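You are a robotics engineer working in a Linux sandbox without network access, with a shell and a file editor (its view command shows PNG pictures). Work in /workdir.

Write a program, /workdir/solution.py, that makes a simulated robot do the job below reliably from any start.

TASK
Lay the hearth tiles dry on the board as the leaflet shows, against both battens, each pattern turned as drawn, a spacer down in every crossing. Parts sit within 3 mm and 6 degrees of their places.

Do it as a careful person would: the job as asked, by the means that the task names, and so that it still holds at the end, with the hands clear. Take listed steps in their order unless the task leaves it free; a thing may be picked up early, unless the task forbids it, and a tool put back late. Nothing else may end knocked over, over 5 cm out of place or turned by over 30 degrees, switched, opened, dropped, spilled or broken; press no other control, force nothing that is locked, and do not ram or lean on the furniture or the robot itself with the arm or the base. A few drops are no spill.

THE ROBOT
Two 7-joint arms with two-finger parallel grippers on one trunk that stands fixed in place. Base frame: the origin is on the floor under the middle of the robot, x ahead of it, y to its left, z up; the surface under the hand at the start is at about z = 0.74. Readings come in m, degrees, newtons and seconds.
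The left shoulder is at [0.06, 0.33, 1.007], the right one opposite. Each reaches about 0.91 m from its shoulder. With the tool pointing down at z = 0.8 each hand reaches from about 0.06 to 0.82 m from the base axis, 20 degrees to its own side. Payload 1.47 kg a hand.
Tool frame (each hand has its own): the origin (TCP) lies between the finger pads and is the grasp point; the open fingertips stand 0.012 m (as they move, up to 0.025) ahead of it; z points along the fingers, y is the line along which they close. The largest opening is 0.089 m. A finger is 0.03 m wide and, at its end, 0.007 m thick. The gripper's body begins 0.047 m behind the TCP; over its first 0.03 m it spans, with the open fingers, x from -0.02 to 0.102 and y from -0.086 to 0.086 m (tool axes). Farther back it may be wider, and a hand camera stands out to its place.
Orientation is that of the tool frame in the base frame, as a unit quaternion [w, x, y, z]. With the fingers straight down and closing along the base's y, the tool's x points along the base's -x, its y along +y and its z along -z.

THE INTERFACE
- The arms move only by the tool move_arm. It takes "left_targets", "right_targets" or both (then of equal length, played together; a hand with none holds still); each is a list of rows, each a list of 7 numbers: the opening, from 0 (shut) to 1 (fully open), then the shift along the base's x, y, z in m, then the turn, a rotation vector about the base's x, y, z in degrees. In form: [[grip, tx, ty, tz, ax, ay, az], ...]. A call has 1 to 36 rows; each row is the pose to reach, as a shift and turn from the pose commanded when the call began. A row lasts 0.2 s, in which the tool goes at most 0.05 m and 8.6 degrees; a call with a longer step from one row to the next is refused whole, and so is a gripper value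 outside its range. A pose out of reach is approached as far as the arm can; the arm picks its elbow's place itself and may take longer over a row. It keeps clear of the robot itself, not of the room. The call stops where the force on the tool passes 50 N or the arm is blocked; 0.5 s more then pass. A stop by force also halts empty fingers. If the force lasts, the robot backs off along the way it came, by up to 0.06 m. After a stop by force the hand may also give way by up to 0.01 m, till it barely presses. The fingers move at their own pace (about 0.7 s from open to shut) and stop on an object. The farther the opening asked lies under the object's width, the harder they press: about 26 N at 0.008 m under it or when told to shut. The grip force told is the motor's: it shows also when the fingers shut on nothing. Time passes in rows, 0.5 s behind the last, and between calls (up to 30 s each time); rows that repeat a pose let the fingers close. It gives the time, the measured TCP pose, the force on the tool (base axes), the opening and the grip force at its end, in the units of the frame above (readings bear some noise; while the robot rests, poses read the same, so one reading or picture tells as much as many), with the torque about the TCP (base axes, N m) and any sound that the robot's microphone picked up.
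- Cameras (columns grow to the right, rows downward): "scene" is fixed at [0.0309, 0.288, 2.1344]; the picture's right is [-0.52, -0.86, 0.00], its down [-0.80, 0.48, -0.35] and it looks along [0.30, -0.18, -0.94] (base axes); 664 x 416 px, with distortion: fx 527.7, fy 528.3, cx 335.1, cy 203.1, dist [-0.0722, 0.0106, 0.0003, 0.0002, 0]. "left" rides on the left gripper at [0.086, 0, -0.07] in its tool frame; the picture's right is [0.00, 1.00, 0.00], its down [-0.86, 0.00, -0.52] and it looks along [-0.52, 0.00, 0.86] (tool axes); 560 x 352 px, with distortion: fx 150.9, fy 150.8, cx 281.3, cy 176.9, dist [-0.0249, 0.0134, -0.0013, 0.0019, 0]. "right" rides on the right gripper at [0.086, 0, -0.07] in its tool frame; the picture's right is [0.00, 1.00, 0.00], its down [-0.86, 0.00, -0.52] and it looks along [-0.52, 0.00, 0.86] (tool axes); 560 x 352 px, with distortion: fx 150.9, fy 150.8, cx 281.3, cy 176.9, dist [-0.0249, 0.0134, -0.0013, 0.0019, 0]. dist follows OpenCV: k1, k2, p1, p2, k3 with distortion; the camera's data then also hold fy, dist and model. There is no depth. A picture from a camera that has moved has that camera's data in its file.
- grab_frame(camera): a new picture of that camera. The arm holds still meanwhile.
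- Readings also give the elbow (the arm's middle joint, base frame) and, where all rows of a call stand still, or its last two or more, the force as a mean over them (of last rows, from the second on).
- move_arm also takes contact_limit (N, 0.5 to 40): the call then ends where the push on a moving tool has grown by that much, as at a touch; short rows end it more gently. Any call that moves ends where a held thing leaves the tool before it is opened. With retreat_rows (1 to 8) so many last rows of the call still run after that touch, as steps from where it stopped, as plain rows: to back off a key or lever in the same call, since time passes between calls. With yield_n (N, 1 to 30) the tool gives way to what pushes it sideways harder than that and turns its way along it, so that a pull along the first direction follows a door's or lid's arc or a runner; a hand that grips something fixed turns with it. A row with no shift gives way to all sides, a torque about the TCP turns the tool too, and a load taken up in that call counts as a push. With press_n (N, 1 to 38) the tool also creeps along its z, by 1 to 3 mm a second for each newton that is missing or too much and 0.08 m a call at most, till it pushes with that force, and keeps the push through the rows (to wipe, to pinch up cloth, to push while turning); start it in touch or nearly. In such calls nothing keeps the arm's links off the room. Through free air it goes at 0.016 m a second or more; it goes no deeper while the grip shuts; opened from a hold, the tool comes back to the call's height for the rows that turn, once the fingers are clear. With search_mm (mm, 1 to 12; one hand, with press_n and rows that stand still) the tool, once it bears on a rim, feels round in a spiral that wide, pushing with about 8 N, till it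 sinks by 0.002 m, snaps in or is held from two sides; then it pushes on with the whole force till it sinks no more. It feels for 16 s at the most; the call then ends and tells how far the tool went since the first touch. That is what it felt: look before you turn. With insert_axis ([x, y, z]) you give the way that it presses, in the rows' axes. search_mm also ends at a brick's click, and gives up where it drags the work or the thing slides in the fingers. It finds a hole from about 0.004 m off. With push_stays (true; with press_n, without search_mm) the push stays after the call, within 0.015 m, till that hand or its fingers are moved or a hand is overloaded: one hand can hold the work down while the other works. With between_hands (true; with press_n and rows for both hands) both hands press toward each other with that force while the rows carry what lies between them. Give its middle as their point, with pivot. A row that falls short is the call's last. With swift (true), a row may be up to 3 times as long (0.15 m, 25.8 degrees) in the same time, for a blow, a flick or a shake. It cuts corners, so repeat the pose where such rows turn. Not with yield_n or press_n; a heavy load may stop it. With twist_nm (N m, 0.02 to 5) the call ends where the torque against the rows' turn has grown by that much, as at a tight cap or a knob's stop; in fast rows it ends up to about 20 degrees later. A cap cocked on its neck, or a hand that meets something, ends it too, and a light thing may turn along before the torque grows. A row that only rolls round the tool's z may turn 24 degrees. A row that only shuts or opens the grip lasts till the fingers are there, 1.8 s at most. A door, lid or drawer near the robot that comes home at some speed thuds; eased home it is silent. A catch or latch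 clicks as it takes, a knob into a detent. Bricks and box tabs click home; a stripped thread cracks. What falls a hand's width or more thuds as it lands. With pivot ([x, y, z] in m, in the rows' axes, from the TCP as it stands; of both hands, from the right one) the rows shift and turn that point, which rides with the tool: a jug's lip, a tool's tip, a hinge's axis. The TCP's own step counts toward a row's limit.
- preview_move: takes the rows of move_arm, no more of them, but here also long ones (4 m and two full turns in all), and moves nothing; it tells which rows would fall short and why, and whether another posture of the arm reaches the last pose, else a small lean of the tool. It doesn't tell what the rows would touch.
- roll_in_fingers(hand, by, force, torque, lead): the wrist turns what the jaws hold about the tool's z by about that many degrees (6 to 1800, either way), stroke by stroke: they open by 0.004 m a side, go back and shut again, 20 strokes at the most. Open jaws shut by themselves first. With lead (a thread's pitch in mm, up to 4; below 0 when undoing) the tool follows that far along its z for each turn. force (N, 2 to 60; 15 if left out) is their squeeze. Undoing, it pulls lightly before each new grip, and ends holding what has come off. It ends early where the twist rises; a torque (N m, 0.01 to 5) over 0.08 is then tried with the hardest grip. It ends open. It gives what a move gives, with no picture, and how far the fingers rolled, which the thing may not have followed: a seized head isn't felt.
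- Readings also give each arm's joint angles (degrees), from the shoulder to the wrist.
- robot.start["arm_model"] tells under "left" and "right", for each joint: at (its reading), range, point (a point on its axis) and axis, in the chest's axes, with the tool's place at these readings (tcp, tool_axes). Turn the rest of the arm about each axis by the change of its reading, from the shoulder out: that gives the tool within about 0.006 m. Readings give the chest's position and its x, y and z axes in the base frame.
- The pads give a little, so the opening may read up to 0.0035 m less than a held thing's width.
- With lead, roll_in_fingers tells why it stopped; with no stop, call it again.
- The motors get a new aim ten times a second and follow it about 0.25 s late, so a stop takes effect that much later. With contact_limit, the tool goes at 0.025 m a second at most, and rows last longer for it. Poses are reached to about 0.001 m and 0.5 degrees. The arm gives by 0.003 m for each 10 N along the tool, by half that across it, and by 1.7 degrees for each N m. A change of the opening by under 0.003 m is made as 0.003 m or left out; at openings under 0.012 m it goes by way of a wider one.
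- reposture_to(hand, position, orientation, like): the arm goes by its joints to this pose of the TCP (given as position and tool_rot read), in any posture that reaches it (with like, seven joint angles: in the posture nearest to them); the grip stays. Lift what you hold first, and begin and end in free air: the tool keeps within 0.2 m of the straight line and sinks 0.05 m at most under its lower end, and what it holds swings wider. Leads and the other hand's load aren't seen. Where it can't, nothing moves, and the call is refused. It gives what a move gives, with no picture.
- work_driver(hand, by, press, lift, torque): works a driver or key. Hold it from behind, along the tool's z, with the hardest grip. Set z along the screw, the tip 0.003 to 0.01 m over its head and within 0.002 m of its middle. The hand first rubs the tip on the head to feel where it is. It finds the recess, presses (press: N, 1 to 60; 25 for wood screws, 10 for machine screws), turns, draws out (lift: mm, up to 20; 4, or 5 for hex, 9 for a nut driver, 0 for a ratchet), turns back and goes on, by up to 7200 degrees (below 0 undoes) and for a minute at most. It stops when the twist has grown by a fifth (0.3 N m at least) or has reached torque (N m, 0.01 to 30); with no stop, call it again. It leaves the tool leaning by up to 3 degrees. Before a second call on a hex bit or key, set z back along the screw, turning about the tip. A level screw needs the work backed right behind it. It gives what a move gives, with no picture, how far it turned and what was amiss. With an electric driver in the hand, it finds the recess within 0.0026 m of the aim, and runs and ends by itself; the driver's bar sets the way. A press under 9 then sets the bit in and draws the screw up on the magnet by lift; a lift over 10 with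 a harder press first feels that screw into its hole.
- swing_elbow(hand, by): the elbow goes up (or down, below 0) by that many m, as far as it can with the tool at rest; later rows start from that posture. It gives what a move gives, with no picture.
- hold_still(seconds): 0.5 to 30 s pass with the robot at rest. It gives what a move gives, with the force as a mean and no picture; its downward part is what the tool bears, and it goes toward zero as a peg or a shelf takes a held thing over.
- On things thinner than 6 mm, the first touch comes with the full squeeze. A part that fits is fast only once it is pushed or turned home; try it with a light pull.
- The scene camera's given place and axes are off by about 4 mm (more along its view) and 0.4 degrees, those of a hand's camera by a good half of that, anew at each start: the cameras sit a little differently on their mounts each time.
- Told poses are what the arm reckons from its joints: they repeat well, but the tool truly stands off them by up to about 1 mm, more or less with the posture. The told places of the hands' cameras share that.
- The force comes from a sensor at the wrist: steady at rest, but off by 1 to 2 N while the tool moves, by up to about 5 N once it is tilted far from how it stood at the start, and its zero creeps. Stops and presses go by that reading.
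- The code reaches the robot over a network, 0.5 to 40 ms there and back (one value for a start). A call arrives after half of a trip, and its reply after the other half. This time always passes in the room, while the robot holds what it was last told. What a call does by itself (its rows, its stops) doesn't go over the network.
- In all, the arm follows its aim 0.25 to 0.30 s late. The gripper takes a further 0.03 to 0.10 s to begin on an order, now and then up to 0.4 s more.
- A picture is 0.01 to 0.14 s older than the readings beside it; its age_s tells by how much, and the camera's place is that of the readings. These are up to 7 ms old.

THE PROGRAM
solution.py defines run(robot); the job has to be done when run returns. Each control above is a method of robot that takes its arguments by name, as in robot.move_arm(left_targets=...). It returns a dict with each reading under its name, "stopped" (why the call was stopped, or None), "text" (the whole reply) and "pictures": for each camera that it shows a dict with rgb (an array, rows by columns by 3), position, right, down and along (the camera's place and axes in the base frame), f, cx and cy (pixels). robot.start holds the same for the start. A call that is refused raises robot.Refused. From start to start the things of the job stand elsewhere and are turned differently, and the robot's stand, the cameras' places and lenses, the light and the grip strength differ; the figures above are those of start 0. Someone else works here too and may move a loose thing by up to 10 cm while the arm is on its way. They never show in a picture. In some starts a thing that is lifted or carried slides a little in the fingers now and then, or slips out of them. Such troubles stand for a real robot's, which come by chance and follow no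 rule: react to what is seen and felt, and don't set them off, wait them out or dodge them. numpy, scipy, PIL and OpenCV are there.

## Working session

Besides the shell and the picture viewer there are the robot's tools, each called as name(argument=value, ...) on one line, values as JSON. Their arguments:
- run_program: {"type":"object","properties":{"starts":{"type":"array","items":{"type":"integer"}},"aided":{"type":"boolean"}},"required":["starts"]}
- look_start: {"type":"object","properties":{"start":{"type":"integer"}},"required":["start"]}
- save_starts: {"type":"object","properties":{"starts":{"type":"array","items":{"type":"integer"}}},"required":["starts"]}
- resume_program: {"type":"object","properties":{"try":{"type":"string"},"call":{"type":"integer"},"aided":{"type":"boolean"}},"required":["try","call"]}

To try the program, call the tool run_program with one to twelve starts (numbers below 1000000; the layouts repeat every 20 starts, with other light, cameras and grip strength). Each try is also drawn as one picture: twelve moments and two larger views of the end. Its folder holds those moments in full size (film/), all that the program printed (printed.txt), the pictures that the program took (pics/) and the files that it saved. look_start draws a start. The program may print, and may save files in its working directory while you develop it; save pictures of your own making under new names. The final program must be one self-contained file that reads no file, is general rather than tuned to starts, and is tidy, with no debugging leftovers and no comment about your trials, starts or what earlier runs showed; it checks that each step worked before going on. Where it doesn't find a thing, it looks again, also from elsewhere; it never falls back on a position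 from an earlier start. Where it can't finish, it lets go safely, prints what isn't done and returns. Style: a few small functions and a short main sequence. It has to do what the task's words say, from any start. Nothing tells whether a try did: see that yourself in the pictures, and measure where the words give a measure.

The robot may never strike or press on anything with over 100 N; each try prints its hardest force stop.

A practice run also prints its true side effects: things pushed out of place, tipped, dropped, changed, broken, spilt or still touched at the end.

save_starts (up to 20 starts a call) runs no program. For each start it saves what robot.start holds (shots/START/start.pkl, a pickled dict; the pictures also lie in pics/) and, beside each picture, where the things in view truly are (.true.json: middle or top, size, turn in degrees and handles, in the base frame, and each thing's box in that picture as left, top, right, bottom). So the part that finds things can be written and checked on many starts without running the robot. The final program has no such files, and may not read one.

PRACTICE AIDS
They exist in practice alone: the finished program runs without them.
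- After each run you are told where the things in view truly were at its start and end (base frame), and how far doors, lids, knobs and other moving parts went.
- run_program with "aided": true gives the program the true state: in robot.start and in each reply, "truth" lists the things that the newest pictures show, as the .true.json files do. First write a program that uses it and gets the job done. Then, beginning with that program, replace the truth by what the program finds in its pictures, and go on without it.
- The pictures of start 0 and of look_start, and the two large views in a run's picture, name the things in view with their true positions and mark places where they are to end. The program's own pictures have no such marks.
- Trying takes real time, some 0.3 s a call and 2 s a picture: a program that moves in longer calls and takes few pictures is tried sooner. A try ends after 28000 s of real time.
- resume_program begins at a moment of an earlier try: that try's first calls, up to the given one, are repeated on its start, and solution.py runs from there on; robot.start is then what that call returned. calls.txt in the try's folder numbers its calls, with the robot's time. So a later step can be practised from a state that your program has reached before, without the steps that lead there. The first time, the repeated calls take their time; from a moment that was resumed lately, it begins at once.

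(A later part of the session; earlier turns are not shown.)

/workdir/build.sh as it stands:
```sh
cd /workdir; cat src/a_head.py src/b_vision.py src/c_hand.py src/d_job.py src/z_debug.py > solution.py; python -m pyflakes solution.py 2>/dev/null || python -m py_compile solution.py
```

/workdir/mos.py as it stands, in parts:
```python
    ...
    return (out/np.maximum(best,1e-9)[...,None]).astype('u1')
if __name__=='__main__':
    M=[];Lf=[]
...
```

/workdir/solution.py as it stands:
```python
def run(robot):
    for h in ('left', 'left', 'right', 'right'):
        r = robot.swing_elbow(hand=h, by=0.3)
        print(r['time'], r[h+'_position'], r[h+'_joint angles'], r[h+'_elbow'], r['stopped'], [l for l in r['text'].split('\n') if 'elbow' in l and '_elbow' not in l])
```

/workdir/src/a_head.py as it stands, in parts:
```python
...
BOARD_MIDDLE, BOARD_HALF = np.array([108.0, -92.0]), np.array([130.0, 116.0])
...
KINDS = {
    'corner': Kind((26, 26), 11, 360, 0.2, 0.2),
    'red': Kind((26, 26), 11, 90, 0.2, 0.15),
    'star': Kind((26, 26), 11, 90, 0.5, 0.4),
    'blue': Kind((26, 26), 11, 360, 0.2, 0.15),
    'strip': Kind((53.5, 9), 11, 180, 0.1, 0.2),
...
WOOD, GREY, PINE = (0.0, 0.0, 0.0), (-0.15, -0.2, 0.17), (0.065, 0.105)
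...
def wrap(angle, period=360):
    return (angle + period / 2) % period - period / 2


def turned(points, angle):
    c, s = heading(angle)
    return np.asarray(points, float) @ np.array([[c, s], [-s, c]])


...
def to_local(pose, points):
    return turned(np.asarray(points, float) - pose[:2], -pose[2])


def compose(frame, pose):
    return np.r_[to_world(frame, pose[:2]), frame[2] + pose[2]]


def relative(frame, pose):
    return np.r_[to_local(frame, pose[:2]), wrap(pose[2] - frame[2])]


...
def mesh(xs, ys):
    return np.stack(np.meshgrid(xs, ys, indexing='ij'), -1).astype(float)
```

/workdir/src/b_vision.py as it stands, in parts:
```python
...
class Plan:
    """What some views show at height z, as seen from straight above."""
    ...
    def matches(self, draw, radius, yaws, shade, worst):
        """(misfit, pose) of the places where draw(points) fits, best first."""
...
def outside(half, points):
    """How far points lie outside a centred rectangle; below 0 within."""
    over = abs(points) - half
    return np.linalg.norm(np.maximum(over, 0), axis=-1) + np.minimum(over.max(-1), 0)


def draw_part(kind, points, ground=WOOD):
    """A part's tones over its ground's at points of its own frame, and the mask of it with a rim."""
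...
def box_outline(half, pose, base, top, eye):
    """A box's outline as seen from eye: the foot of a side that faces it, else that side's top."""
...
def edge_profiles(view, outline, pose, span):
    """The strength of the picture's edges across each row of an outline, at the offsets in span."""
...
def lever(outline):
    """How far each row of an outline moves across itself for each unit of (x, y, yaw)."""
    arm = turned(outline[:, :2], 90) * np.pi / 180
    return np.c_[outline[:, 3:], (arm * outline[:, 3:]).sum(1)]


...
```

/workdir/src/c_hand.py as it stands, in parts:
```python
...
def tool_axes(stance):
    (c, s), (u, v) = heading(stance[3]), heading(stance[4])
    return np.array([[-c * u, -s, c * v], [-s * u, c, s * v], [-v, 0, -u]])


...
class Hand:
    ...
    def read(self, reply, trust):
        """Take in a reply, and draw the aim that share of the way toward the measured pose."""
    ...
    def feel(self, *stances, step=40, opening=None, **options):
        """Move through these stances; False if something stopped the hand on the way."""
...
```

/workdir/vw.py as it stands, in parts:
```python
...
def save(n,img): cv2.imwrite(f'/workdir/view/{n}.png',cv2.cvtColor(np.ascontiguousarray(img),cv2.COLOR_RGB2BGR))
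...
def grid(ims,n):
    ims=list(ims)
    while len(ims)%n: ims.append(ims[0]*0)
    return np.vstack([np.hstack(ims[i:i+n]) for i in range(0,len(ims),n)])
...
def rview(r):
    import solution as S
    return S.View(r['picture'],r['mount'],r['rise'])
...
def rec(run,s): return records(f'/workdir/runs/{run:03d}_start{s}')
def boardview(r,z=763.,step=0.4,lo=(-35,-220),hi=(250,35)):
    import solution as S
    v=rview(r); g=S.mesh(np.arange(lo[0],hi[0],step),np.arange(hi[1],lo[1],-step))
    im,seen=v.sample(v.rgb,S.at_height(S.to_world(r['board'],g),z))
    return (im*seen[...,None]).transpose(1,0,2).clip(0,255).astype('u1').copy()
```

```bash
cd /workdir && sh build.sh
python - <<'EOF'
from vw import *
for s in (0,3,4):
    print({str(t['size']) for r in rec(15,s) for t in r['truth'] if 'strip' in t['name'] or 'spacer' in t['name']})
EOF
cat > t3.py <<'EOF'
from vw import *
from solution import *
import sys, time
def tr(r,pose):
    best=min((t for t in r['truth'] if 'tile' in t['name'] and 'board' not in t['name'] and 'spacer' not in t['name']),key=lambda t:np.linalg.norm(np.array(t['centre'][:2])*1000-pose[:2]))
    return np.r_[np.array(best['centre'][:2])*1000,best['yaw']]
def backdrop(board, laid, xy):
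    local=to_local(board,xy)
    on=outside(BOARD_HALF,local-BOARD_MIDDLE)<=0
    tones=np.where(on[...,None],np.where(((local[...,0]>0)&(local[...,1]<0))[...,None],GREY,PINE+(0.25,)),WOOD)
    for kind,pose,base in laid:
        t,_=draw_part(kind,to_local(pose,local))
        m=t.any(-1)
        tones[m]=t[m]
    return tones
def llr(plan, back, kind, yaws, shade):
    scale=np.array([1,1,shade],'f4')
    image=plan.tones*scale*plan.seen[...,None]
    base=(((plan.tones-back)*scale)**2).sum(2)*plan.seen-(image**2).sum(2)
    radius=np.hypot(*KINDS[kind].half)
    span=np.arange(-(radius//plan.step),radius//plan.step+1)*plan.step
    cor=lambda im,k: cv2.filter2D(im.astype('f4'),-1,k.astype('f4'),borderType=cv2.BORDER_CONSTANT)
    out=[]
    for yaw in yaws:
        t,_=draw_part(kind,turned(mesh(span,span),-yaw)); m=t.any(-1); t=t*scale
        g=cor(base,m)+2*sum(cor(image[...,i],t[...,i]) for i in range(3))-cor(plan.seen,(t**2).sum(2))
        out.append(g/m.sum())
    out=np.array(out); k,i,j=np.unravel_index(out.argmax(),out.shape)
    return out.max(), np.r_[plan.xy[i,j],yaws[k]]
def trace2(view, outline, pose, reach, tau):
    span = np.arange(-reach, reach + 0.1, 0.15)
    strength, seen = edge_profiles(view, outline, pose, span)
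    local=strength==ndimage.maximum_filter1d(strength,5,axis=1)
    peak = (strength*local * np.exp(-span/tau)).argmax(1).clip(2, len(span) - 3)
    return span[peak], seen
if __name__=='__main__':
  E=[]
  for s in (0,2,3,4):
    for r in rec(15,s):
        if r['label']!='landed': continue
        v=rview(r); b=r['board']; kind=r['kind']
        pose=compose(b,r['pose']); T=tr(r,pose)
        row=[]
        plan=Plan([v],pose[:2]-60,pose[:2]+60,763,1.0)
        back=backdrop(b,r['laid'],plan.xy)
        for shade in (0.3,0.6):
            g,p=llr(plan,back,kind,pose[2]+np.arange(-12,13,3),shade)
            d=p-T; d[2]=wrap(d[2],90); row+=[g,*(turned(d[:2],-b[2])),d[2]]
        for tau in (2,4,100):
            o=box_outline(KINDS[kind].half,p,763,763,v.eye)
            off,seen=trace2(v,o,p,3.5,tau)
            n=turned(o[:,3:],p[2]-b[2]); free=(n[:,0]>.5)|(n[:,1]<-.5)
            A=lever(o)[free&seen]; y=off[free&seen]
            x=optimize.least_squares(lambda d:np.r_[A@d-y,d*0.05],np.zeros(3),loss='soft_l1',f_scale=0.2).x
            d=compose(p,x)-T; d[2]=wrap(d[2],90); row+=[*(turned(d[:2],-b[2])),d[2]]
        E.append((s,r['call'],kind,np.array(row)))
  M=np.array([e[3] for e in E]); print(len(M)); print('mean',M.mean(0)); print('std ',M.std(0)); print('max ',abs(M).max(0)); print('min',M.min(0))
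  for e in E:
    if abs(e[3][[5,6]]).max()>2.3 or abs(e[3][[11,12]]).max()>1.3: print(*e)
EOF
python t3.py
```

```text
{'[0.022, 0.022, 0.026]'}
{'[0.022, 0.022, 0.026]'}
{'[0.022, 0.022, 0.026]'}
116
mean [ 0.3  -1.21  0.42  0.25  0.42 -1.    0.85  0.23 -0.78  0.57  0.18 -0.28  0.51  0.12 -0.22  0.31  0.12]
std  [0.15 1.26 1.09 0.68 0.16 1.55 1.2  0.67 1.75 1.05 0.66 1.12 1.04 0.42 0.85 0.9  0.48]
max  [0.57 4.81 2.77 3.23 0.7  5.9  5.58 3.26 8.51 7.99 2.45 8.53 7.84 1.44 5.8  6.38 1.87]
min [ 0.04 -4.81 -2.4  -2.24  0.11 -5.9  -2.4  -1.23 -8.51 -0.93 -1.99 -8.53 -0.93 -1.44 -5.8  -1.13 -1.87]
0 121 red [ 0.49 -2.87  0.04  0.25  0.53 -2.87  0.04  0.25 -0.51 -0.09  0.09 -0.48 -0.09  0.12 -0.48 -0.21  0.16]
0 167 corner [ 0.29 -3.91  2.58  0.21  0.49 -5.9   5.58  0.21 -8.51  7.99 -0.3  -8.53  7.84 -0.4  -3.77  6.38 -0.41]
0 175 corner [ 0.28 -1.44 -0.14  1.77  0.44 -2.43  0.86 -1.23 -3.44  0.16  1.47  0.03  0.    0.04  0.   -0.26 -0.41]
0 183 corner [ 0.29 -2.36 -0.15  1.76  0.45 -2.36  0.85  1.76 -3.97  0.05  2.45 -0.22 -0.08  0.76 -0.17 -0.12  0.78]
0 195 corner [ 0.29 -2.59  0.57  0.32  0.44 -2.58  1.57  0.32 -4.39  0.18  1.98 -0.33  0.    0.49 -0.2  -0.13  0.3 ]
0 215 corner [ 0.27 -3.24 -0.06  1.82  0.4  -3.23  0.94 -1.18 -1.05  0.08  0.79 -1.04  0.04  0.64 -0.93 -0.36 -0.8 ]
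0 222 corner [ 0.29 -2.37  0.82  0.29  0.43 -2.37  0.82  0.29 -0.31  0.04  1.74  0.01 -0.07  0.76  0.15 -0.52 -0.01]
0 230 corner [ 0.27 -2.39  0.08  1.87  0.39 -2.39  1.08 -1.13 -0.34 -0.04  0.33 -0.34 -0.04  0.33 -0.19 -0.38 -0.19]
0 473 red [ 0.57 -0.99  0.49  0.32  0.69 -2.98  1.5   0.32 -5.68  0.48  0.46 -0.54  0.49 -0.27 -0.14  0.4   0.5 ]
0 496 red [ 0.52 -2.68  0.42  0.2   0.59 -2.67  1.42  0.2  -0.72  0.35  0.1  -0.72  0.35  0.1  -0.72  0.35  0.1 ]
0 502 red [ 0.54 -3.09  0.86  0.22  0.62 -3.09  1.86  0.22 -0.89  0.48  0.93 -0.48  0.48  0.25 -0.48  0.42  0.24]
0 583 corner [ 0.29 -4.28 -1.49 -2.24  0.42 -3.28 -1.49  0.76 -0.8   0.5   0.08 -0.8   0.5   0.08 -0.8   0.5   0.08]
0 589 corner [ 0.29 -2.55 -1.21  0.28  0.42 -2.56 -2.21  0.28 -0.14 -0.12  0.57 -0.14 -0.12  0.57 -0.14 -0.12  0.57]
0 591 corner [ 0.3  -3.23 -2.4   0.26  0.43 -2.23 -2.4   0.26 -0.09 -0.32  0.62 -0.09 -0.32  0.62 -0.09 -0.32  0.62]
0 639 corner [ 0.29 -1.65 -1.68  0.29  0.44  2.36  1.3   0.29  1.04  0.18  0.46  1.04  0.18  0.46  1.04  0.18  0.46]
3 118 corner [ 0.28 -0.48  2.04 -0.52  0.42 -0.48  2.04 -0.52 -0.69  1.87 -0.75 -0.69  1.87 -0.75 -0.71  1.77 -0.42]
3 133 corner [ 0.23  0.71  2.4  -0.55  0.35  0.71  2.4  -0.55  0.35  2.23 -0.77  0.37  2.13 -0.44  0.39  1.75 -0.  ]
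3 147 corner [ 0.23 -0.14  1.76  0.38  0.35  0.91  2.7   0.38  0.2   2.58  0.19  0.21  2.46  0.53  0.24  2.09  1.08]
3 161 red [ 0.53 -1.09  1.99 -0.59  0.62 -1.09  1.99 -0.59 -0.8   2.21 -0.49 -0.8   2.21 -0.49 -0.8   1.36 -0.49]
3 173 red [ 0.53 -1.58  2.68  2.42  0.62 -2.58  2.74 -0.58 -0.52  2.49 -0.48 -0.25  2.49 -0.59 -0.25  1.94 -1.07]
3 187 red [ 0.55 -2.7   2.05  0.4   0.64 -2.7   2.05  0.4  -0.52  2.13 -0.65 -0.13  1.93 -0.32 -0.13  1.41  0.13]
3 207 red [ 0.57 -1.85  1.89 -0.36  0.67 -2.84  1.96 -0.36 -4.58  0.66 -1.99 -0.35  0.82 -0.46 -0.35  0.07 -0.7 ]
3 213 red [ 0.56 -3.11  0.35 -0.41  0.66 -3.05  1.35 -0.41 -0.9   0.93 -0.53 -0.85  0.93 -0.46 -0.85  0.79 -0.62]
3 233 corner [ 0.3  -2.46  2.14  0.61  0.5  -2.46  2.14  0.61 -4.27  1.4   0.43 -0.47  0.61  0.83 -0.49  0.4   0.5 ]
3 253 star [ 0.05 -0.96  1.56 -0.59  0.12 -0.96  1.56 -0.59 -0.6   1.39 -0.09 -0.6   1.39 -0.09 -0.6   1.39 -0.09]
3 260 star [ 0.04 -1.    2.77  0.36  0.11 -0.06  1.72  0.36 -0.3   1.88  0.34 -0.3   1.88  0.34 -0.3   1.88  0.34]
4 78 corner [ 0.27  0.    0.76  0.32  0.42  1.15  2.68  0.32 -0.14  1.47 -0.12 -0.14  1.47 -0.12 -0.14  1.38  0.16]
4 85 corner [ 0.25 -0.07  2.14  0.22  0.39  1.    3.07  0.22 -0.27  2.23 -0.21 -0.27  2.23 -0.21 -0.24  1.72  0.92]
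4 91 corner [ 0.24 -0.45  0.56  0.26  0.38  0.62  1.48  0.26 -0.19  1.7  -0.29 -0.19  1.6   0.04 -0.17  0.77  1.07]
4 112 red [ 0.54 -2.25  1.65  0.19  0.62 -2.18  2.64  0.19 -0.09  1.52 -0.21 -0.09  1.52 -0.21 -0.09  1.41 -0.22]
4 118 red [ 0.54 -3.58 -0.14  0.18  0.61 -3.51  0.86  0.18 -1.34  0.63  0.06 -1.34  0.63  0.06 -1.35  0.59  0.02]
4 137 red [ 0.55 -2.52  1.02  3.14  0.66 -4.51  1.16  0.14 -2.52  0.55 -1.93 -1.66  0.59 -0.77 -1.66  0.39 -0.75]
4 143 red [ 0.56 -4.81  0.08  0.21  0.67 -5.81  0.15  0.21 -8.36  0.69  0.08 -6.27  0.63 -1.44 -5.8   0.25 -1.87]
4 164 corner [ 0.31 -2.21  2.07  0.21  0.52 -4.06  4.22  0.21 -4.94  1.65  0.17 -1.15  1.65  0.1  -1.15  1.65  0.1 ]
4 170 corner [ 0.3  -4.19  2.11  0.17  0.51 -4.12  3.11  0.17 -5.02  0.87 -0.21 -1.31  0.82  0.05 -1.23  0.81  0.03]
4 197 star [ 0.04 -1.02  1.45  0.18  0.11 -1.02  1.45  0.18 -0.49  1.31 -0.22 -0.49  1.31 -0.22 -0.49  1.31 -0.22]
4 211 blue [ 0.27 -1.26  1.5   0.23  0.32 -1.26  1.5   0.23 -0.72  2.01  0.24 -0.67  2.02  0.31 -0.67  1.02  0.13]
4 218 blue [ 0.29 -0.25  1.36  0.16  0.34 -0.25  1.36  0.16  0.09  1.66 -0.03  0.14  1.63 -0.02  0.15  0.62 -0.31]
4 224 blue [ 0.28 -0.43  1.61  0.22  0.34 -0.43  1.61  0.22  0.25  2.14  0.08  0.3   2.14  0.13  0.29  0.9  -0.02]
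4 397 corner [ 0.27 -1.72  2.    0.29  0.43 -2.72  2.08  0.29 -1.2   1.26 -0.07 -1.2   1.26 -0.07 -1.21  1.2  -0.3 ]
4 423 red [ 0.55 -0.71  2.31  0.07  0.66 -0.71  2.31  0.07 -0.29  1.93 -0.22 -0.29  1.93 -0.22 -0.28  1.68 -0.52]
4 436 red [ 0.57 -3.11  2.46  0.23  0.7  -3.11  2.46  0.23 -0.62  1.54  0.65 -0.23  1.46 -0.11 -0.23  0.39  0.21]
```

```bash
cd /workdir && python - <<'EOF'
s=open('t3.py').read()
s=s.replace("    for kind,pose,base in laid:\n","    care=~((np.minimum(local[...,0],-local[...,1])>0)&(np.minimum(local[...,0],-local[...,1])<MARG))\n    for kind,pose,base in laid:\n        gap=outside(KINDS[kind].half,to_local(pose,local)); care&=(gap<-1)|(gap>MARG)\n")
s=s.replace("    return tones\ndef llr","    return tones,care\nMARG=5\ndef llr")
s=s.replace("back=backdrop(b,r['laid'],plan.xy)","back,care=backdrop(b,r['laid'],plan.xy); plan.seen&=care")
s=s.replace("for shade in (0.3,0.6):","for shade in (0.15,0.3):")
a=s.index("        for tau in"); b=s.index("        E.append")
s=s[:a]+'''        o=box_outline(KINDS[kind].half,p,763,763,v.eye)
        n=turned(o[:,3:],p[2]-b[2]); free=(n[:,0]>.5)|(n[:,1]<-.5)
        q,ag=fit(v,o[free],p,3,3)
        d=q-T; d[2]=wrap(d[2],90); row+=[*(turned(d[:2],-b[2])),d[2],ag]
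        e=relative(b,q)-r['place']; e[2]=wrap(e[2],90); row+=[*e, *turned((q-p)[:2],-b[2])]
'''+s[b:]
s=s.replace("if abs(e[3][[5,6]]).max()>2.3 or abs(e[3][[11,12]]).max()>1.3: print(*e)","if abs(e[3][-2:]).max()>2 or e[3][11]<.7: print('!',*e)\n  for e in E:\n    if abs(e[3][12:14]).max()<4: print(e[:3],e[3][11:15])")
open('t3.py','w').write(s)
EOF
python t3.py
```

```text
116
mean [ 0.27 -1.45 -0.34  0.07  0.29 -0.72 -0.2   0.05 -0.17  0.12  0.14  0.93  2.66 -5.83 -0.    0.55  0.31]
std  [0.15 2.85 1.67 0.64 0.15 1.39 1.56 0.61 0.79 0.78 0.43 0.08 5.22 6.98 0.41 1.32 1.26]
max  [ 0.54  9.62  4.38  2.75  0.57  5.24  4.39  2.75  6.29  1.87  1.92  1.   16.21 17.42  1.87  4.64  4.  ]
min [  0.02  -9.62  -4.38  -2.75   0.04  -5.24  -4.39  -2.75  -6.29  -1.69  -1.61   0.5   -8.01 -17.42  -1.87  -1.98  -1.4 ]
! 0 539 corner [ 0.26 -9.4  -4.06  0.35  0.28 -4.4  -3.09 -2.65 -0.03 -0.13  0.74  0.86  0.34  1.38  0.39  4.36  2.96]
! 0 541 corner [ 0.26 -4.18 -1.89 -2.61  0.29 -3.19 -2.9   0.39  0.14 -0.2   0.11  0.86  0.5  -0.08 -0.28  3.34  2.71]
! 0 547 corner [ 0.26 -9.62 -4.08  0.27  0.28 -4.62 -4.11  0.27 -0.32 -0.36  1.26  0.86  0.28  1.34  0.99  4.3   3.75]
! 0 567 corner [ 0.25 -9.18 -3.99  0.38  0.28 -4.17 -3.03  0.38 -0.91 -0.41  0.52  0.93  0.43  0.82  0.14  3.26  2.62]
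! 0 573 corner [ 0.26 -8.66 -2.72 -0.73  0.29 -4.66 -2.74 -0.73 -0.74  0.78 -0.14  0.86 -0.1   0.9   0.59  3.93  3.52]
! 0 581 corner [ 0.26 -9.38 -2.84 -0.74  0.29 -4.38 -1.87 -0.74 -0.89  0.8  -0.06  0.86 -0.11  0.69  0.68  3.49  2.66]
! 0 583 corner [ 0.26 -5.28 -2.48 -2.24  0.29 -4.28 -2.49 -2.24 -0.7   0.53 -0.33  0.93 -0.02  1.44  0.41  3.58  3.01]
! 0 589 corner [ 0.26 -7.56 -3.19  0.28  0.29 -2.56 -2.21  0.28 -0.13 -0.08  0.33  0.86 -0.6   0.34  0.05  2.43  2.12]
! 0 591 corner [ 0.26 -8.24 -4.38  0.26  0.29 -5.24 -4.39  0.26 -0.59 -0.39  1.92  0.93 -0.98  1.43  1.66  4.64  4.  ]
! 0 597 corner [ 0.26 -7.69 -4.03  0.34  0.29 -3.68 -3.06  0.34 -0.04 -0.13  0.25  0.86 -0.39  1.15 -0.09  3.64  2.93]
! 0 617 corner [ 0.26 -6.88 -3.63  0.22  0.29 -1.87 -2.65  0.22  0.91  0.01  0.45  0.93 -0.83  0.86  0.22  2.79  2.66]
! 0 623 corner [ 0.27 -6.88 -3.7   0.21  0.3  -2.88 -3.72  0.21  0.94 -0.53  0.6   0.86 -0.2   0.58  0.39  3.82  3.19]
! 0 629 corner [ 0.27 -7.52 -4.14  0.27  0.3  -2.52 -3.16  0.27  0.73 -0.59  1.17  0.86 -0.36  0.6   0.91  3.25  2.57]
! 0 631 corner [ 0.26 -7.05 -3.42 -1.17  0.29 -3.04 -2.45 -1.17  0.85 -0.01  0.83  0.86 -0.72  0.88  0.5   3.89  2.44]
! 0 637 corner [ 0.26 -7.31 -4.04  0.35  0.29 -4.31 -4.06  0.35 -6.29 -0.16  0.34  0.5  -8.01  1.34 -0.01 -1.98  3.9 ]
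! 0 639 corner [ 0.26 -7.66 -3.65  0.29  0.29 -2.66 -2.67  0.29  1.03  0.09  0.78  0.86 -0.73  0.99  0.5   3.69  2.77]
! 0 645 corner [ 0.26 -6.19 -3.39  0.33  0.29 -2.19 -3.42  0.33  1.01 -0.35  0.4   0.93 -0.83  0.49  0.07  3.2   3.07]
(0, 91, 'corner') [ 0.93 -0.37 -1.08 -0.17]
(0, 121, 'red') [ 1.   -0.59  0.85 -0.11]
(0, 148, 'red') [ 1.    0.39  0.85 -0.1 ]
(0, 173, 'corner') [ 0.86  1.42  0.38 -0.24]
(0, 175, 'corner') [ 0.93  1.09 -0.82 -0.18]
(0, 181, 'corner') [ 0.86 -0.09 -0.7  -0.43]
(0, 183, 'corner') [ 0.71 -0.13 -0.06 -1.87]
(0, 189, 'corner') [ 0.71 -0.25 -0.65  0.07]
(0, 195, 'corner') [ 0.86 -0.02 -0.8  -0.16]
(0, 215, 'corner') [ 0.93 -0.02 -0.71 -0.01]
(0, 222, 'corner') [ 0.93 -0.5  -0.9   0.15]
(0, 228, 'corner') [ 0.86 -0.4  -0.99 -0.99]
(0, 230, 'corner') [ 0.86 -0.14 -0.75 -0.24]
(0, 237, 'corner') [ 0.79 -0.92 -0.92 -0.48]
(0, 243, 'corner') [ 0.86 -0.7  -0.59 -0.16]
(0, 269, 'star') [ 1.    0.08 -0.21  0.02]
(0, 297, 'blue') [1.   0.68 0.89 0.18]
(0, 326, 'blue') [ 1.   -1.32  0.32  0.13]
(0, 354, 'star') [ 1.    1.86 -0.95  0.08]
(0, 356, 'star') [ 1.    1.8  -0.87  0.05]
(0, 362, 'star') [ 1.    0.04 -1.13  0.13]
(0, 368, 'star') [ 1.    0.19 -0.16 -0.1 ]
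(0, 444, 'corner') [ 0.93  0.68  0.77 -0.27]
(0, 473, 'red') [1.   0.61 1.   0.12]
(0, 502, 'red') [1.   0.33 0.65 0.04]
(0, 531, 'corner') [0.86 0.94 0.72 0.16]
(0, 533, 'corner') [0.93 0.58 0.35 0.16]
(0, 539, 'corner') [0.86 0.34 1.38 0.39]
(0, 541, 'corner') [ 0.86  0.5  -0.08 -0.28]
(0, 547, 'corner') [0.86 0.28 1.34 0.99]
(0, 567, 'corner') [0.93 0.43 0.82 0.14]
(0, 573, 'corner') [ 0.86 -0.1   0.9   0.59]
(0, 581, 'corner') [ 0.86 -0.11  0.69  0.68]
(0, 583, 'corner') [ 0.93 -0.02  1.44  0.41]
(0, 589, 'corner') [ 0.86 -0.6   0.34  0.05]
(0, 591, 'corner') [ 0.93 -0.98  1.43  1.66]
(0, 597, 'corner') [ 0.86 -0.39  1.15 -0.09]
(0, 617, 'corner') [ 0.93 -0.83  0.86  0.22]
(0, 623, 'corner') [ 0.86 -0.2   0.58  0.39]
(0, 629, 'corner') [ 0.86 -0.36  0.6   0.91]
(0, 631, 'corner') [ 0.86 -0.72  0.88  0.5 ]
(0, 639, 'corner') [ 0.86 -0.73  0.99  0.5 ]
(0, 645, 'corner') [ 0.93 -0.83  0.49  0.07]
(2, 112, 'corner') [ 0.86 -0.48 -0.71  0.79]
(3, 147, 'corner') [ 0.93  0.1  -0.27  0.17]
(3, 187, 'red') [ 1.   -0.31  0.47  0.1 ]
(3, 213, 'red') [ 0.93  0.22  0.87 -0.01]
(3, 239, 'corner') [ 0.79 -0.89 -0.08  0.53]
(3, 266, 'star') [1.   0.97 0.69 0.14]
(4, 91, 'corner') [ 0.86  0.29 -0.02  0.21]
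(4, 118, 'red') [ 1.   -1.46  0.97 -0.21]
(4, 143, 'red') [ 1.   -0.5   0.87 -0.29]
(4, 170, 'corner') [ 0.93 -0.24 -0.14 -0.15]
(4, 197, 'star') [ 1.   -0.18  0.83 -0.39]
(4, 224, 'blue') [ 1.    0.76  0.18 -0.07]
(4, 251, 'blue') [ 0.86 -0.92  1.17 -0.08]
(4, 276, 'star') [ 1.    0.76  0.23 -0.15]
(4, 409, 'corner') [ 1.    0.15  1.2  -0.82]
(4, 436, 'red') [ 0.93 -0.24 -0.05 -0.27]
```

```bash
cd /workdir && cat > t5.py <<'EOF'
from vw import *
from solution import *
from t3 import tr
rng=np.random.default_rng(0)
E=[]; ims=[]
for s in (0,2,3,4):
    for r in rec(15,s):
        if r['label']!='landed': continue
        v=rview(r); b=r['board']; kind=r['kind']
        pose=compose(b,r['pose']); T=tr(r,pose); T[2]=pose[2]+wrap(T[2]-pose[2],90)
        if (s,r['call']) in ((0,539),(0,637),(0,167),(4,143)):
            im=boardview(r,763.,0.25,r['pose'][:2]-50,r['pose'][:2]+50); ims.append((im*1.4).clip(0,255).astype('u1')[:400,:400])
        for k in range(4):
            p=T+rng.uniform(-1,1,3)*(9,9,5)
            o=box_outline(KINDS[kind].half,p,763,763,v.eye)
            n=turned(o[:,3:],p[2]-b[2]); free=(n[:,0]>.5)|(n[:,1]<-.5)
            q,ag=fit(v,o[free],p,12,8)
            q,ag=fit(v,o[free],q,1.5,2)
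            d=q-T; E.append((s,r['call'],kind,np.r_[turned(d[:2],-b[2]),d[2],ag]))
M=np.array([e[3] for e in E]); print(len(M),M.mean(0),M.std(0))
for e in E:
    if abs(e[3][:3]).max()>2.2 or e[3][3]<.65: print(*e)
save('a',grid(ims,4))
EOF
python t5.py
```

```text
464 [ 1.22 -0.31  0.09  0.93] [4.35 1.74 0.38 0.07]
0 167 corner [15.27 -0.85 -0.03  1.  ]
0 167 corner [15.27 -0.85 -0.02  1.  ]
0 173 corner [15.19 -1.41  0.28  0.86]
0 175 corner [15.4  -1.07  0.53  0.93]
0 181 corner [16.25 -1.21  0.46  0.93]
0 181 corner [16.25 -1.21  0.47  0.93]
0 189 corner [16.26 -1.39 -0.11  0.93]
0 189 corner [16.26 -1.39 -0.11  0.93]
0 195 corner [16.3  -0.85  0.97  0.79]
0 195 corner [16.3  -1.03  0.77  0.86]
0 195 corner [-0.26 -0.63 -1.44  0.64]
0 215 corner [15.63 -1.2   0.36  1.  ]
0 222 corner [16.74 -1.47  0.2   0.93]
0 230 corner [ 2.25 -1.27  0.35  1.  ]
0 285 blue [ 0.55 -3.35 -0.63  0.86]
0 285 blue [ 0.61  3.25 -0.56  0.71]
0 313 blue [ 0.13 -3.67 -0.04  0.86]
0 313 blue [ 0.12 -3.83 -0.09  0.86]
0 356 star [ 0.83 -2.67 -0.15  0.64]
0 489 red [-0.55 -2.36  0.21  1.  ]
0 519 corner [ 0.41 -5.19  0.82  0.71]
0 519 corner [ 0.35 -2.59  0.49  0.93]
0 519 corner [ 0.38 -2.22 -0.18  0.93]
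0 519 corner [ 0.38 -2.21 -0.19  0.93]
0 533 corner [ 0.08 -9.29 -0.21  0.86]
0 533 corner [ 0.14 -4.05  0.79  0.79]
0 533 corner [ 0.15 -2.26  0.45  0.86]
0 539 corner [ 0.06 -3.05  0.25  0.79]
0 539 corner [ 0.07 -2.8   0.16  0.93]
0 539 corner [ 0.06 -2.71  0.18  0.86]
0 539 corner [16.06 -0.09  0.35  0.86]
0 541 corner [16.45 -0.26  0.33  1.  ]
0 541 corner [ 0.16 -3.16  0.17  1.  ]
0 541 corner [16.44 -3.08  0.45  0.93]
0 547 corner [15.89 -0.24  0.27  0.86]
0 567 corner [15.24 -9.01  0.22  0.86]
0 573 corner [15.74  1.   -0.44  0.86]
0 573 corner [15.75  0.85 -0.88  0.86]
0 573 corner [15.72 -1.7  -0.62  0.86]
0 581 corner [15.91  1.03 -0.37  0.86]
0 581 corner [-0.81 -9.26 -0.71  0.79]
0 583 corner [16.07 -2.43 -0.86  0.86]
0 583 corner [16.08 -2.57 -0.92  0.86]
0 589 corner [-0.09 -2.51  0.32  1.  ]
0 597 corner [-0.01 -3.1   0.2   0.86]
0 597 corner [16.9  -0.2   0.17  1.  ]
0 597 corner [16.89 -0.19  0.18  1.  ]
0 617 corner [ 0.96 -2.91  0.84  0.93]
0 623 corner [18.06 -0.49  0.07  0.86]
0 629 corner [17.94 -0.57 -0.09  0.93]
0 631 corner [18.3  -8.84  0.02  0.79]
0 637 corner [18.21 -0.07  0.26  0.86]
0 637 corner [ 1.   -3.27  0.43  0.93]
0 637 corner [ 1.   -3.27  0.43  0.93]
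0 639 corner [ 1.06 -8.09  0.13  0.93]
0 639 corner [ 1.1  -2.5   0.41  1.  ]
0 645 corner [18.26 -0.4   0.17  1.  ]
0 645 corner [ 1.01 -3.13  0.86  0.93]
0 645 corner [  1.11 -10.15   1.12   0.71]
3 118 corner [-0.73 -9.53 -0.97  0.86]
3 161 red [-0.85 -6.32 -1.04  0.77]
3 173 red [-0.23  0.33 -1.5   0.64]
3 187 red [ -0.12 -10.04   1.09   0.64]
3 227 corner [ 7.18  0.13 -0.14  0.93]
3 227 corner [7.19 0.24 0.07 0.86]
3 227 corner [7.18 0.24 0.09 0.86]
3 253 star [-0.51 -7.11 -0.12  0.71]
4 78 corner [ 6.64  1.37 -0.06  0.67]
4 158 corner [ 9.17 -0.04  0.51  0.86]
4 158 corner [ 9.17 -0.13  0.37  0.93]
4 158 corner [ 9.17 -0.04  0.51  0.86]
4 164 corner [16.48  0.62  0.1   0.86]
4 164 corner [16.48  0.62  0.11  0.86]
4 164 corner [16.48  0.62  0.11  0.86]
4 397 corner [-1.19 -8.3   0.3   0.86]
4 397 corner [-1.2  -8.28  0.19  0.86]
```

View /workdir/view/a.png

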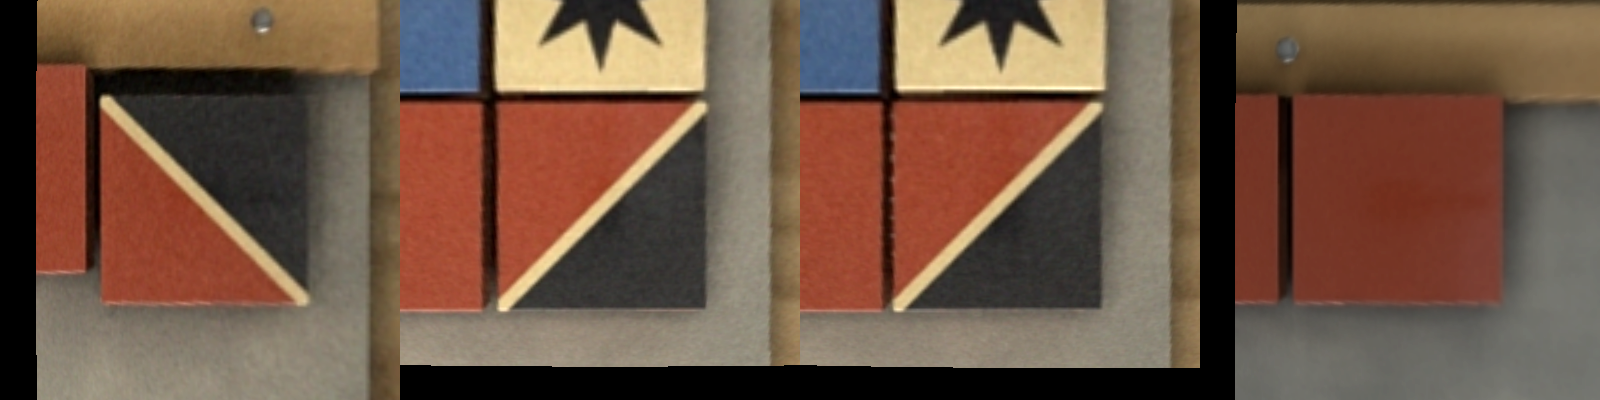

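```bash
cd /workdir && cat > t5.py <<'EOF'
from vw import *
from solution import *
from t3 import tr
import time
def hp(t,step,s2):
    t=t.astype('f4')
    return cv2.GaussianBlur(t,(0,0),0.6/step)-cv2.GaussianBlur(t,(0,0),s2/step)
def drawhp(kind,pts,step,s2,ground,rim):
    t,_=draw_part(kind,pts,ground)
    return hp(t,step,s2), outside(KINDS[kind].half,pts)<rim
D=[]
for s in (0,2,3,4):
    for r in rec(15,s):
        if r['label']=='landed': D.append((s,r,rview(r)))
for s2,ground,rim,shade in ((2,(-.1,-.15,-.7),2,1),(2,(-.1,-.15,-.6),2,.5),(3.5,(-.1,-.15,-.6),2.5,.6),(1.5,(-.1,-.15,-.6),2,.6)):
  E=[]; t0=time.time()
  for s,r,v in D:
        b=r['board']; kind=r['kind']
        pose=compose(b,r['pose']); T=tr(r,pose); T[2]=pose[2]+wrap(T[2]-pose[2],90)
        step=0.8
        plan=Plan([v],pose[:2]-62,pose[:2]+62,763,step); plan.tones=hp(plan.tones,step,s2)
        ms=plan.matches(lambda p:drawhp(kind,p,step,s2,ground,rim),46,pose[2]+np.arange(-6,7,1.5),shade,0.97)
        ms=[m for m in ms if np.linalg.norm(m[1][:2]-pose[:2])<22]
        p=ms[0][1]; d=p-T
        o=box_outline(KINDS[kind].half,p,763,763,v.eye)
        n=turned(o[:,3:],p[2]-b[2]); free=(n[:,0]>.5)|(n[:,1]<-.5)
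        q,ag=fit(v,o[free],p,.5,1)
        second=[m[0] for m in ms if np.linalg.norm(m[1][:2]-p[:2])>3]
        E.append((s,r['call'],kind,np.r_[ms[0][0],(second+[1])[0]-ms[0][0],turned(d[:2],-b[2]),d[2],turned((q-p)[:2],-b[2]),(q-p)[2]]))
  M=np.array([e[3] for e in E]); print(s2,ground,rim,shade,time.time()-t0); print(' mean',M.mean(0)); print(' std ',M.std(0)); print(' max',M.max(0)); print(' min',M.min(0))
  print({k:round(max(e[3][0] for e in E if e[2]==k),2) for k in ('corner','red','blue','star')})
EOF
python t5.py
```

```text
2 (-0.1, -0.15, -0.7) 2 1 16.441272735595703
 mean [ 0.29  0.25 -0.04 -0.12  0.14 -0.03  0.22 -0.02]
 std  [0.14 0.21 0.7  1.03 0.31 0.45 0.51 0.32]
 max [0.63 0.76 1.42 2.35 0.61 1.   1.67 0.91]
 min [ 0.11  0.01 -1.98 -2.53 -0.76 -1.3  -0.68 -1.03]
{'corner': np.float64(0.39), 'red': np.float64(0.63), 'blue': np.float64(0.36), 'star': np.float64(0.23)}
2 (-0.1, -0.15, -0.6) 2 0.5 15.678999900817871
 mean [ 0.31  0.28  0.34  0.27  0.1  -0.4  -0.12  0.02]
 std  [0.13 0.19 0.89 1.02 0.5  0.65 0.59 0.45]
 max [0.66 0.66 2.94 2.35 1.72 0.63 1.67 1.59]
 min [ 0.13  0.02 -1.3  -2.27 -2.08 -1.95 -1.32 -1.67]
{'corner': np.float64(0.47), 'red': np.float64(0.66), 'blue': np.float64(0.33), 'star': np.float64(0.29)}
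3.5 (-0.1, -0.15, -0.6) 2.5 0.6 15.333046913146973
 mean [ 0.25  0.32  0.32  0.17  0.13 -0.37 -0.04  0.  ]
 std  [0.12 0.19 0.86 1.01 0.37 0.62 0.54 0.32]
 max [0.59 0.72 2.3  2.35 0.61 0.63 1.4  1.23]
 min [ 0.08  0.06 -1.3  -2.6  -2.08 -1.94 -1.23 -0.93]
{'corner': np.float64(0.39), 'red': np.float64(0.59), 'blue': np.float64(0.25), 'star': np.float64(0.22)}
1.5 (-0.1, -0.15, -0.6) 2 0.6 15.698069095611572
 mean [ 0.37  0.24  0.14  0.13  0.1  -0.22 -0.01  0.05]
 std  [0.14 0.2  0.89 1.12 0.47 0.63 0.56 0.46]
 max [0.73 0.64 2.23 2.35 1.72 1.65 1.77 1.77]
 min [ 0.16  0.01 -2.57 -2.55 -2.08 -1.73 -1.22 -1.37]
{'corner': np.float64(0.53), 'red': np.float64(0.73), 'blue': np.float64(0.41), 'star': np.float64(0.32)}
```

```bash
cd /workdir
cat src/a_head.py src/b_vision.py src/c_hand.py > solution.py; cat >> solution.py <<'EOF'
def run(robot):
    rng = np.random.default_rng(1)
    seq = []
    for k in range(9):
        seq += [(rng.uniform(330, 700), rng.uniform(150, 380), rng.uniform(20, 200)), (rng.uniform(450, 640), rng.uniform(-90, 80), rng.uniform(0, 200)), (rng.uniform(450, 640), rng.uniform(-90, 80), rng.uniform(0, 200))]
    hands = [Hand(robot, 'left'), Hand(robot, 'right')]
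    for h, like in zip(hands, ([30, -20, -20, 125, -10, 75, -115], [-110, 30, 130, 135, -20, 80, -115])):
        x, y, z, w = Rotation.from_matrix(tool_axes(h.home)).as_quat()
        r = robot.reposture_to(hand=h.name, position=(h.home[:3] / 1000).tolist(), orientation=[w, x, y, z], like=like)
        h.read(r, 1); print(h.name, r[h.name + '_joint angles'])
    for h in hands:
        out = []
        for k, (x, y, yaw) in enumerate(seq):
            ok = h.feel(np.array([x, y * h.side, 1000, yaw * h.side, 0]))
            if k % 9 == 8: h.feel(h.home)
            r = robot.hold_still(seconds=0.5)
            j = r[h.name + '_joint angles']
            out.append(f"{j[0]:.0f},{j[1]:.0f},{j[2]:.0f}" + ('' if ok else '!'))
        print(h.name, ' '.join(out))
EOF
```

```text
(no output)
```

run_program(starts=[1], aided=true)

```text
start 1: the program ran to its end; ended at 224 s after 116 calls; force stops 0; side effects: none; picture: runs/018_start1/film.png
truly, at the start (base frame, m): tile layout board middle [0.525, -0.019, 0.75], turned -91.0 degrees; black and red corner tile middle [0.491, 0.275, 0.745], turned -88.0 degrees; plain red tile middle [0.406, 0.194, 0.745], turned -5.0 degrees; plain red tile middle [0.42, -0.285, 0.745], turned -89.0 degrees; black and red corner tile middle [0.343, -0.221, 0.745], turned 59.0 degrees; beige star tile middle [0.636, -0.304, 0.745], turned -47.0 degrees; blue half rosette tile middle [0.723, 0.154, 0.745], turned 57.0 degrees; blue half rosette tile middle [0.463, -0.215, 0.745], turned -1.0 degrees; beige star tile middle [0.326, 0.215, 0.745], turned -72.0 degrees; black and red corner tile middle [0.558, 0.169, 0.745], turned -69.0 degrees; plain red tile middle [0.708, 0.236, 0.745], turned 180.0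 degrees; plain red tile middle [0.552, -0.272, 0.745], turned 88.0 degrees; black and red corner tile middle [0.575, -0.197, 0.745], turned -5.0 degrees; green tile spacer middle [0.317, 0.071, 0.753], turned 22.0 degrees; green tile spacer middle [0.325, 0.119, 0.753], turned -160.0 degrees; green tile spacer middle [0.371, 0.061, 0.753], turned -100.0 degrees
truly, at the end (base frame, m): tile layout board middle [0.525, -0.019, 0.75], turned -91.0 degrees; black and red corner tile middle [0.491, 0.275, 0.745], turned -88.0 degrees; plain red tile middle [0.406, 0.194, 0.745], turned -5.0 degrees; plain red tile middle [0.42, -0.285, 0.745], turned -89.0 degrees; black and red corner tile middle [0.343, -0.221, 0.745], turned 59.0 degrees; beige star tile middle [0.636, -0.304, 0.745], turned -47.0 degrees; blue half rosette tile middle [0.723, 0.154, 0.745], turned 57.0 degrees; blue half rosette tile middle [0.463, -0.215, 0.745], turned -1.0 degrees; beige star tile middle [0.326, 0.215, 0.745], turned -72.0 degrees; black and red corner tile middle [0.558, 0.169, 0.745], turned -69.0 degrees; plain red tile middle [0.708, 0.236, 0.745], turned 180.0 degrees; plain red tile middle [0.552, -0.272, 0.745], turned 88.0 degrees; black and red corner tile middle [0.575, -0.197, 0.745], turned -5.0 degrees; green tile spacer middle [0.317, 0.071, 0.753], turned 22.0 degrees; green tile spacer middle [0.325, 0.119, 0.753], turned -160.0 degrees; green tile spacer middle [0.371, 0.061, 0.753], turned -100.0 degrees
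left [9.9, -41.9, -22.4, 145.9, -15.2, 74.3, -123.2]
right [-133.3, 61.3, 134.9, 143.2, -38.3, 89.4, -98.2]
left 22,-3,-27 37,54,-13 42,40,-17 34,-45,-25 54,12,-25 56,33,-25 56,-25,-32 61,18,-28 22,-46,-32 9,-15,11 25,34,22 23,32,11 13,-37,-2 14,7,25 22,34,23 -6,-3,13 8,6,26 -6,-39,-10 -22,-26,41 -5,38,48 14,34,44 -44,17,50 -10,16,52 26,61,43! -25,35,50 -15,8,56 -41,-41,18
right -91,35,102 21,59,47 9,47,49 -36,-46,28 -19,21,61 10,38,49 -26,-28,38 -9,26,58 -118,76,132 -116,19,142 -122,-36,150 -123,-38,137 -119,49,143 -112,-7,148 -124,-35,149 -122,4,132 -118,-6,150 -137,58,137 -123,22,152 -132,-32,148 -113,-31,146 -142,-16,135 -112,-13,144 -140,-58,156! -142,-34,135 -92,-7,127 -137,58,137
```

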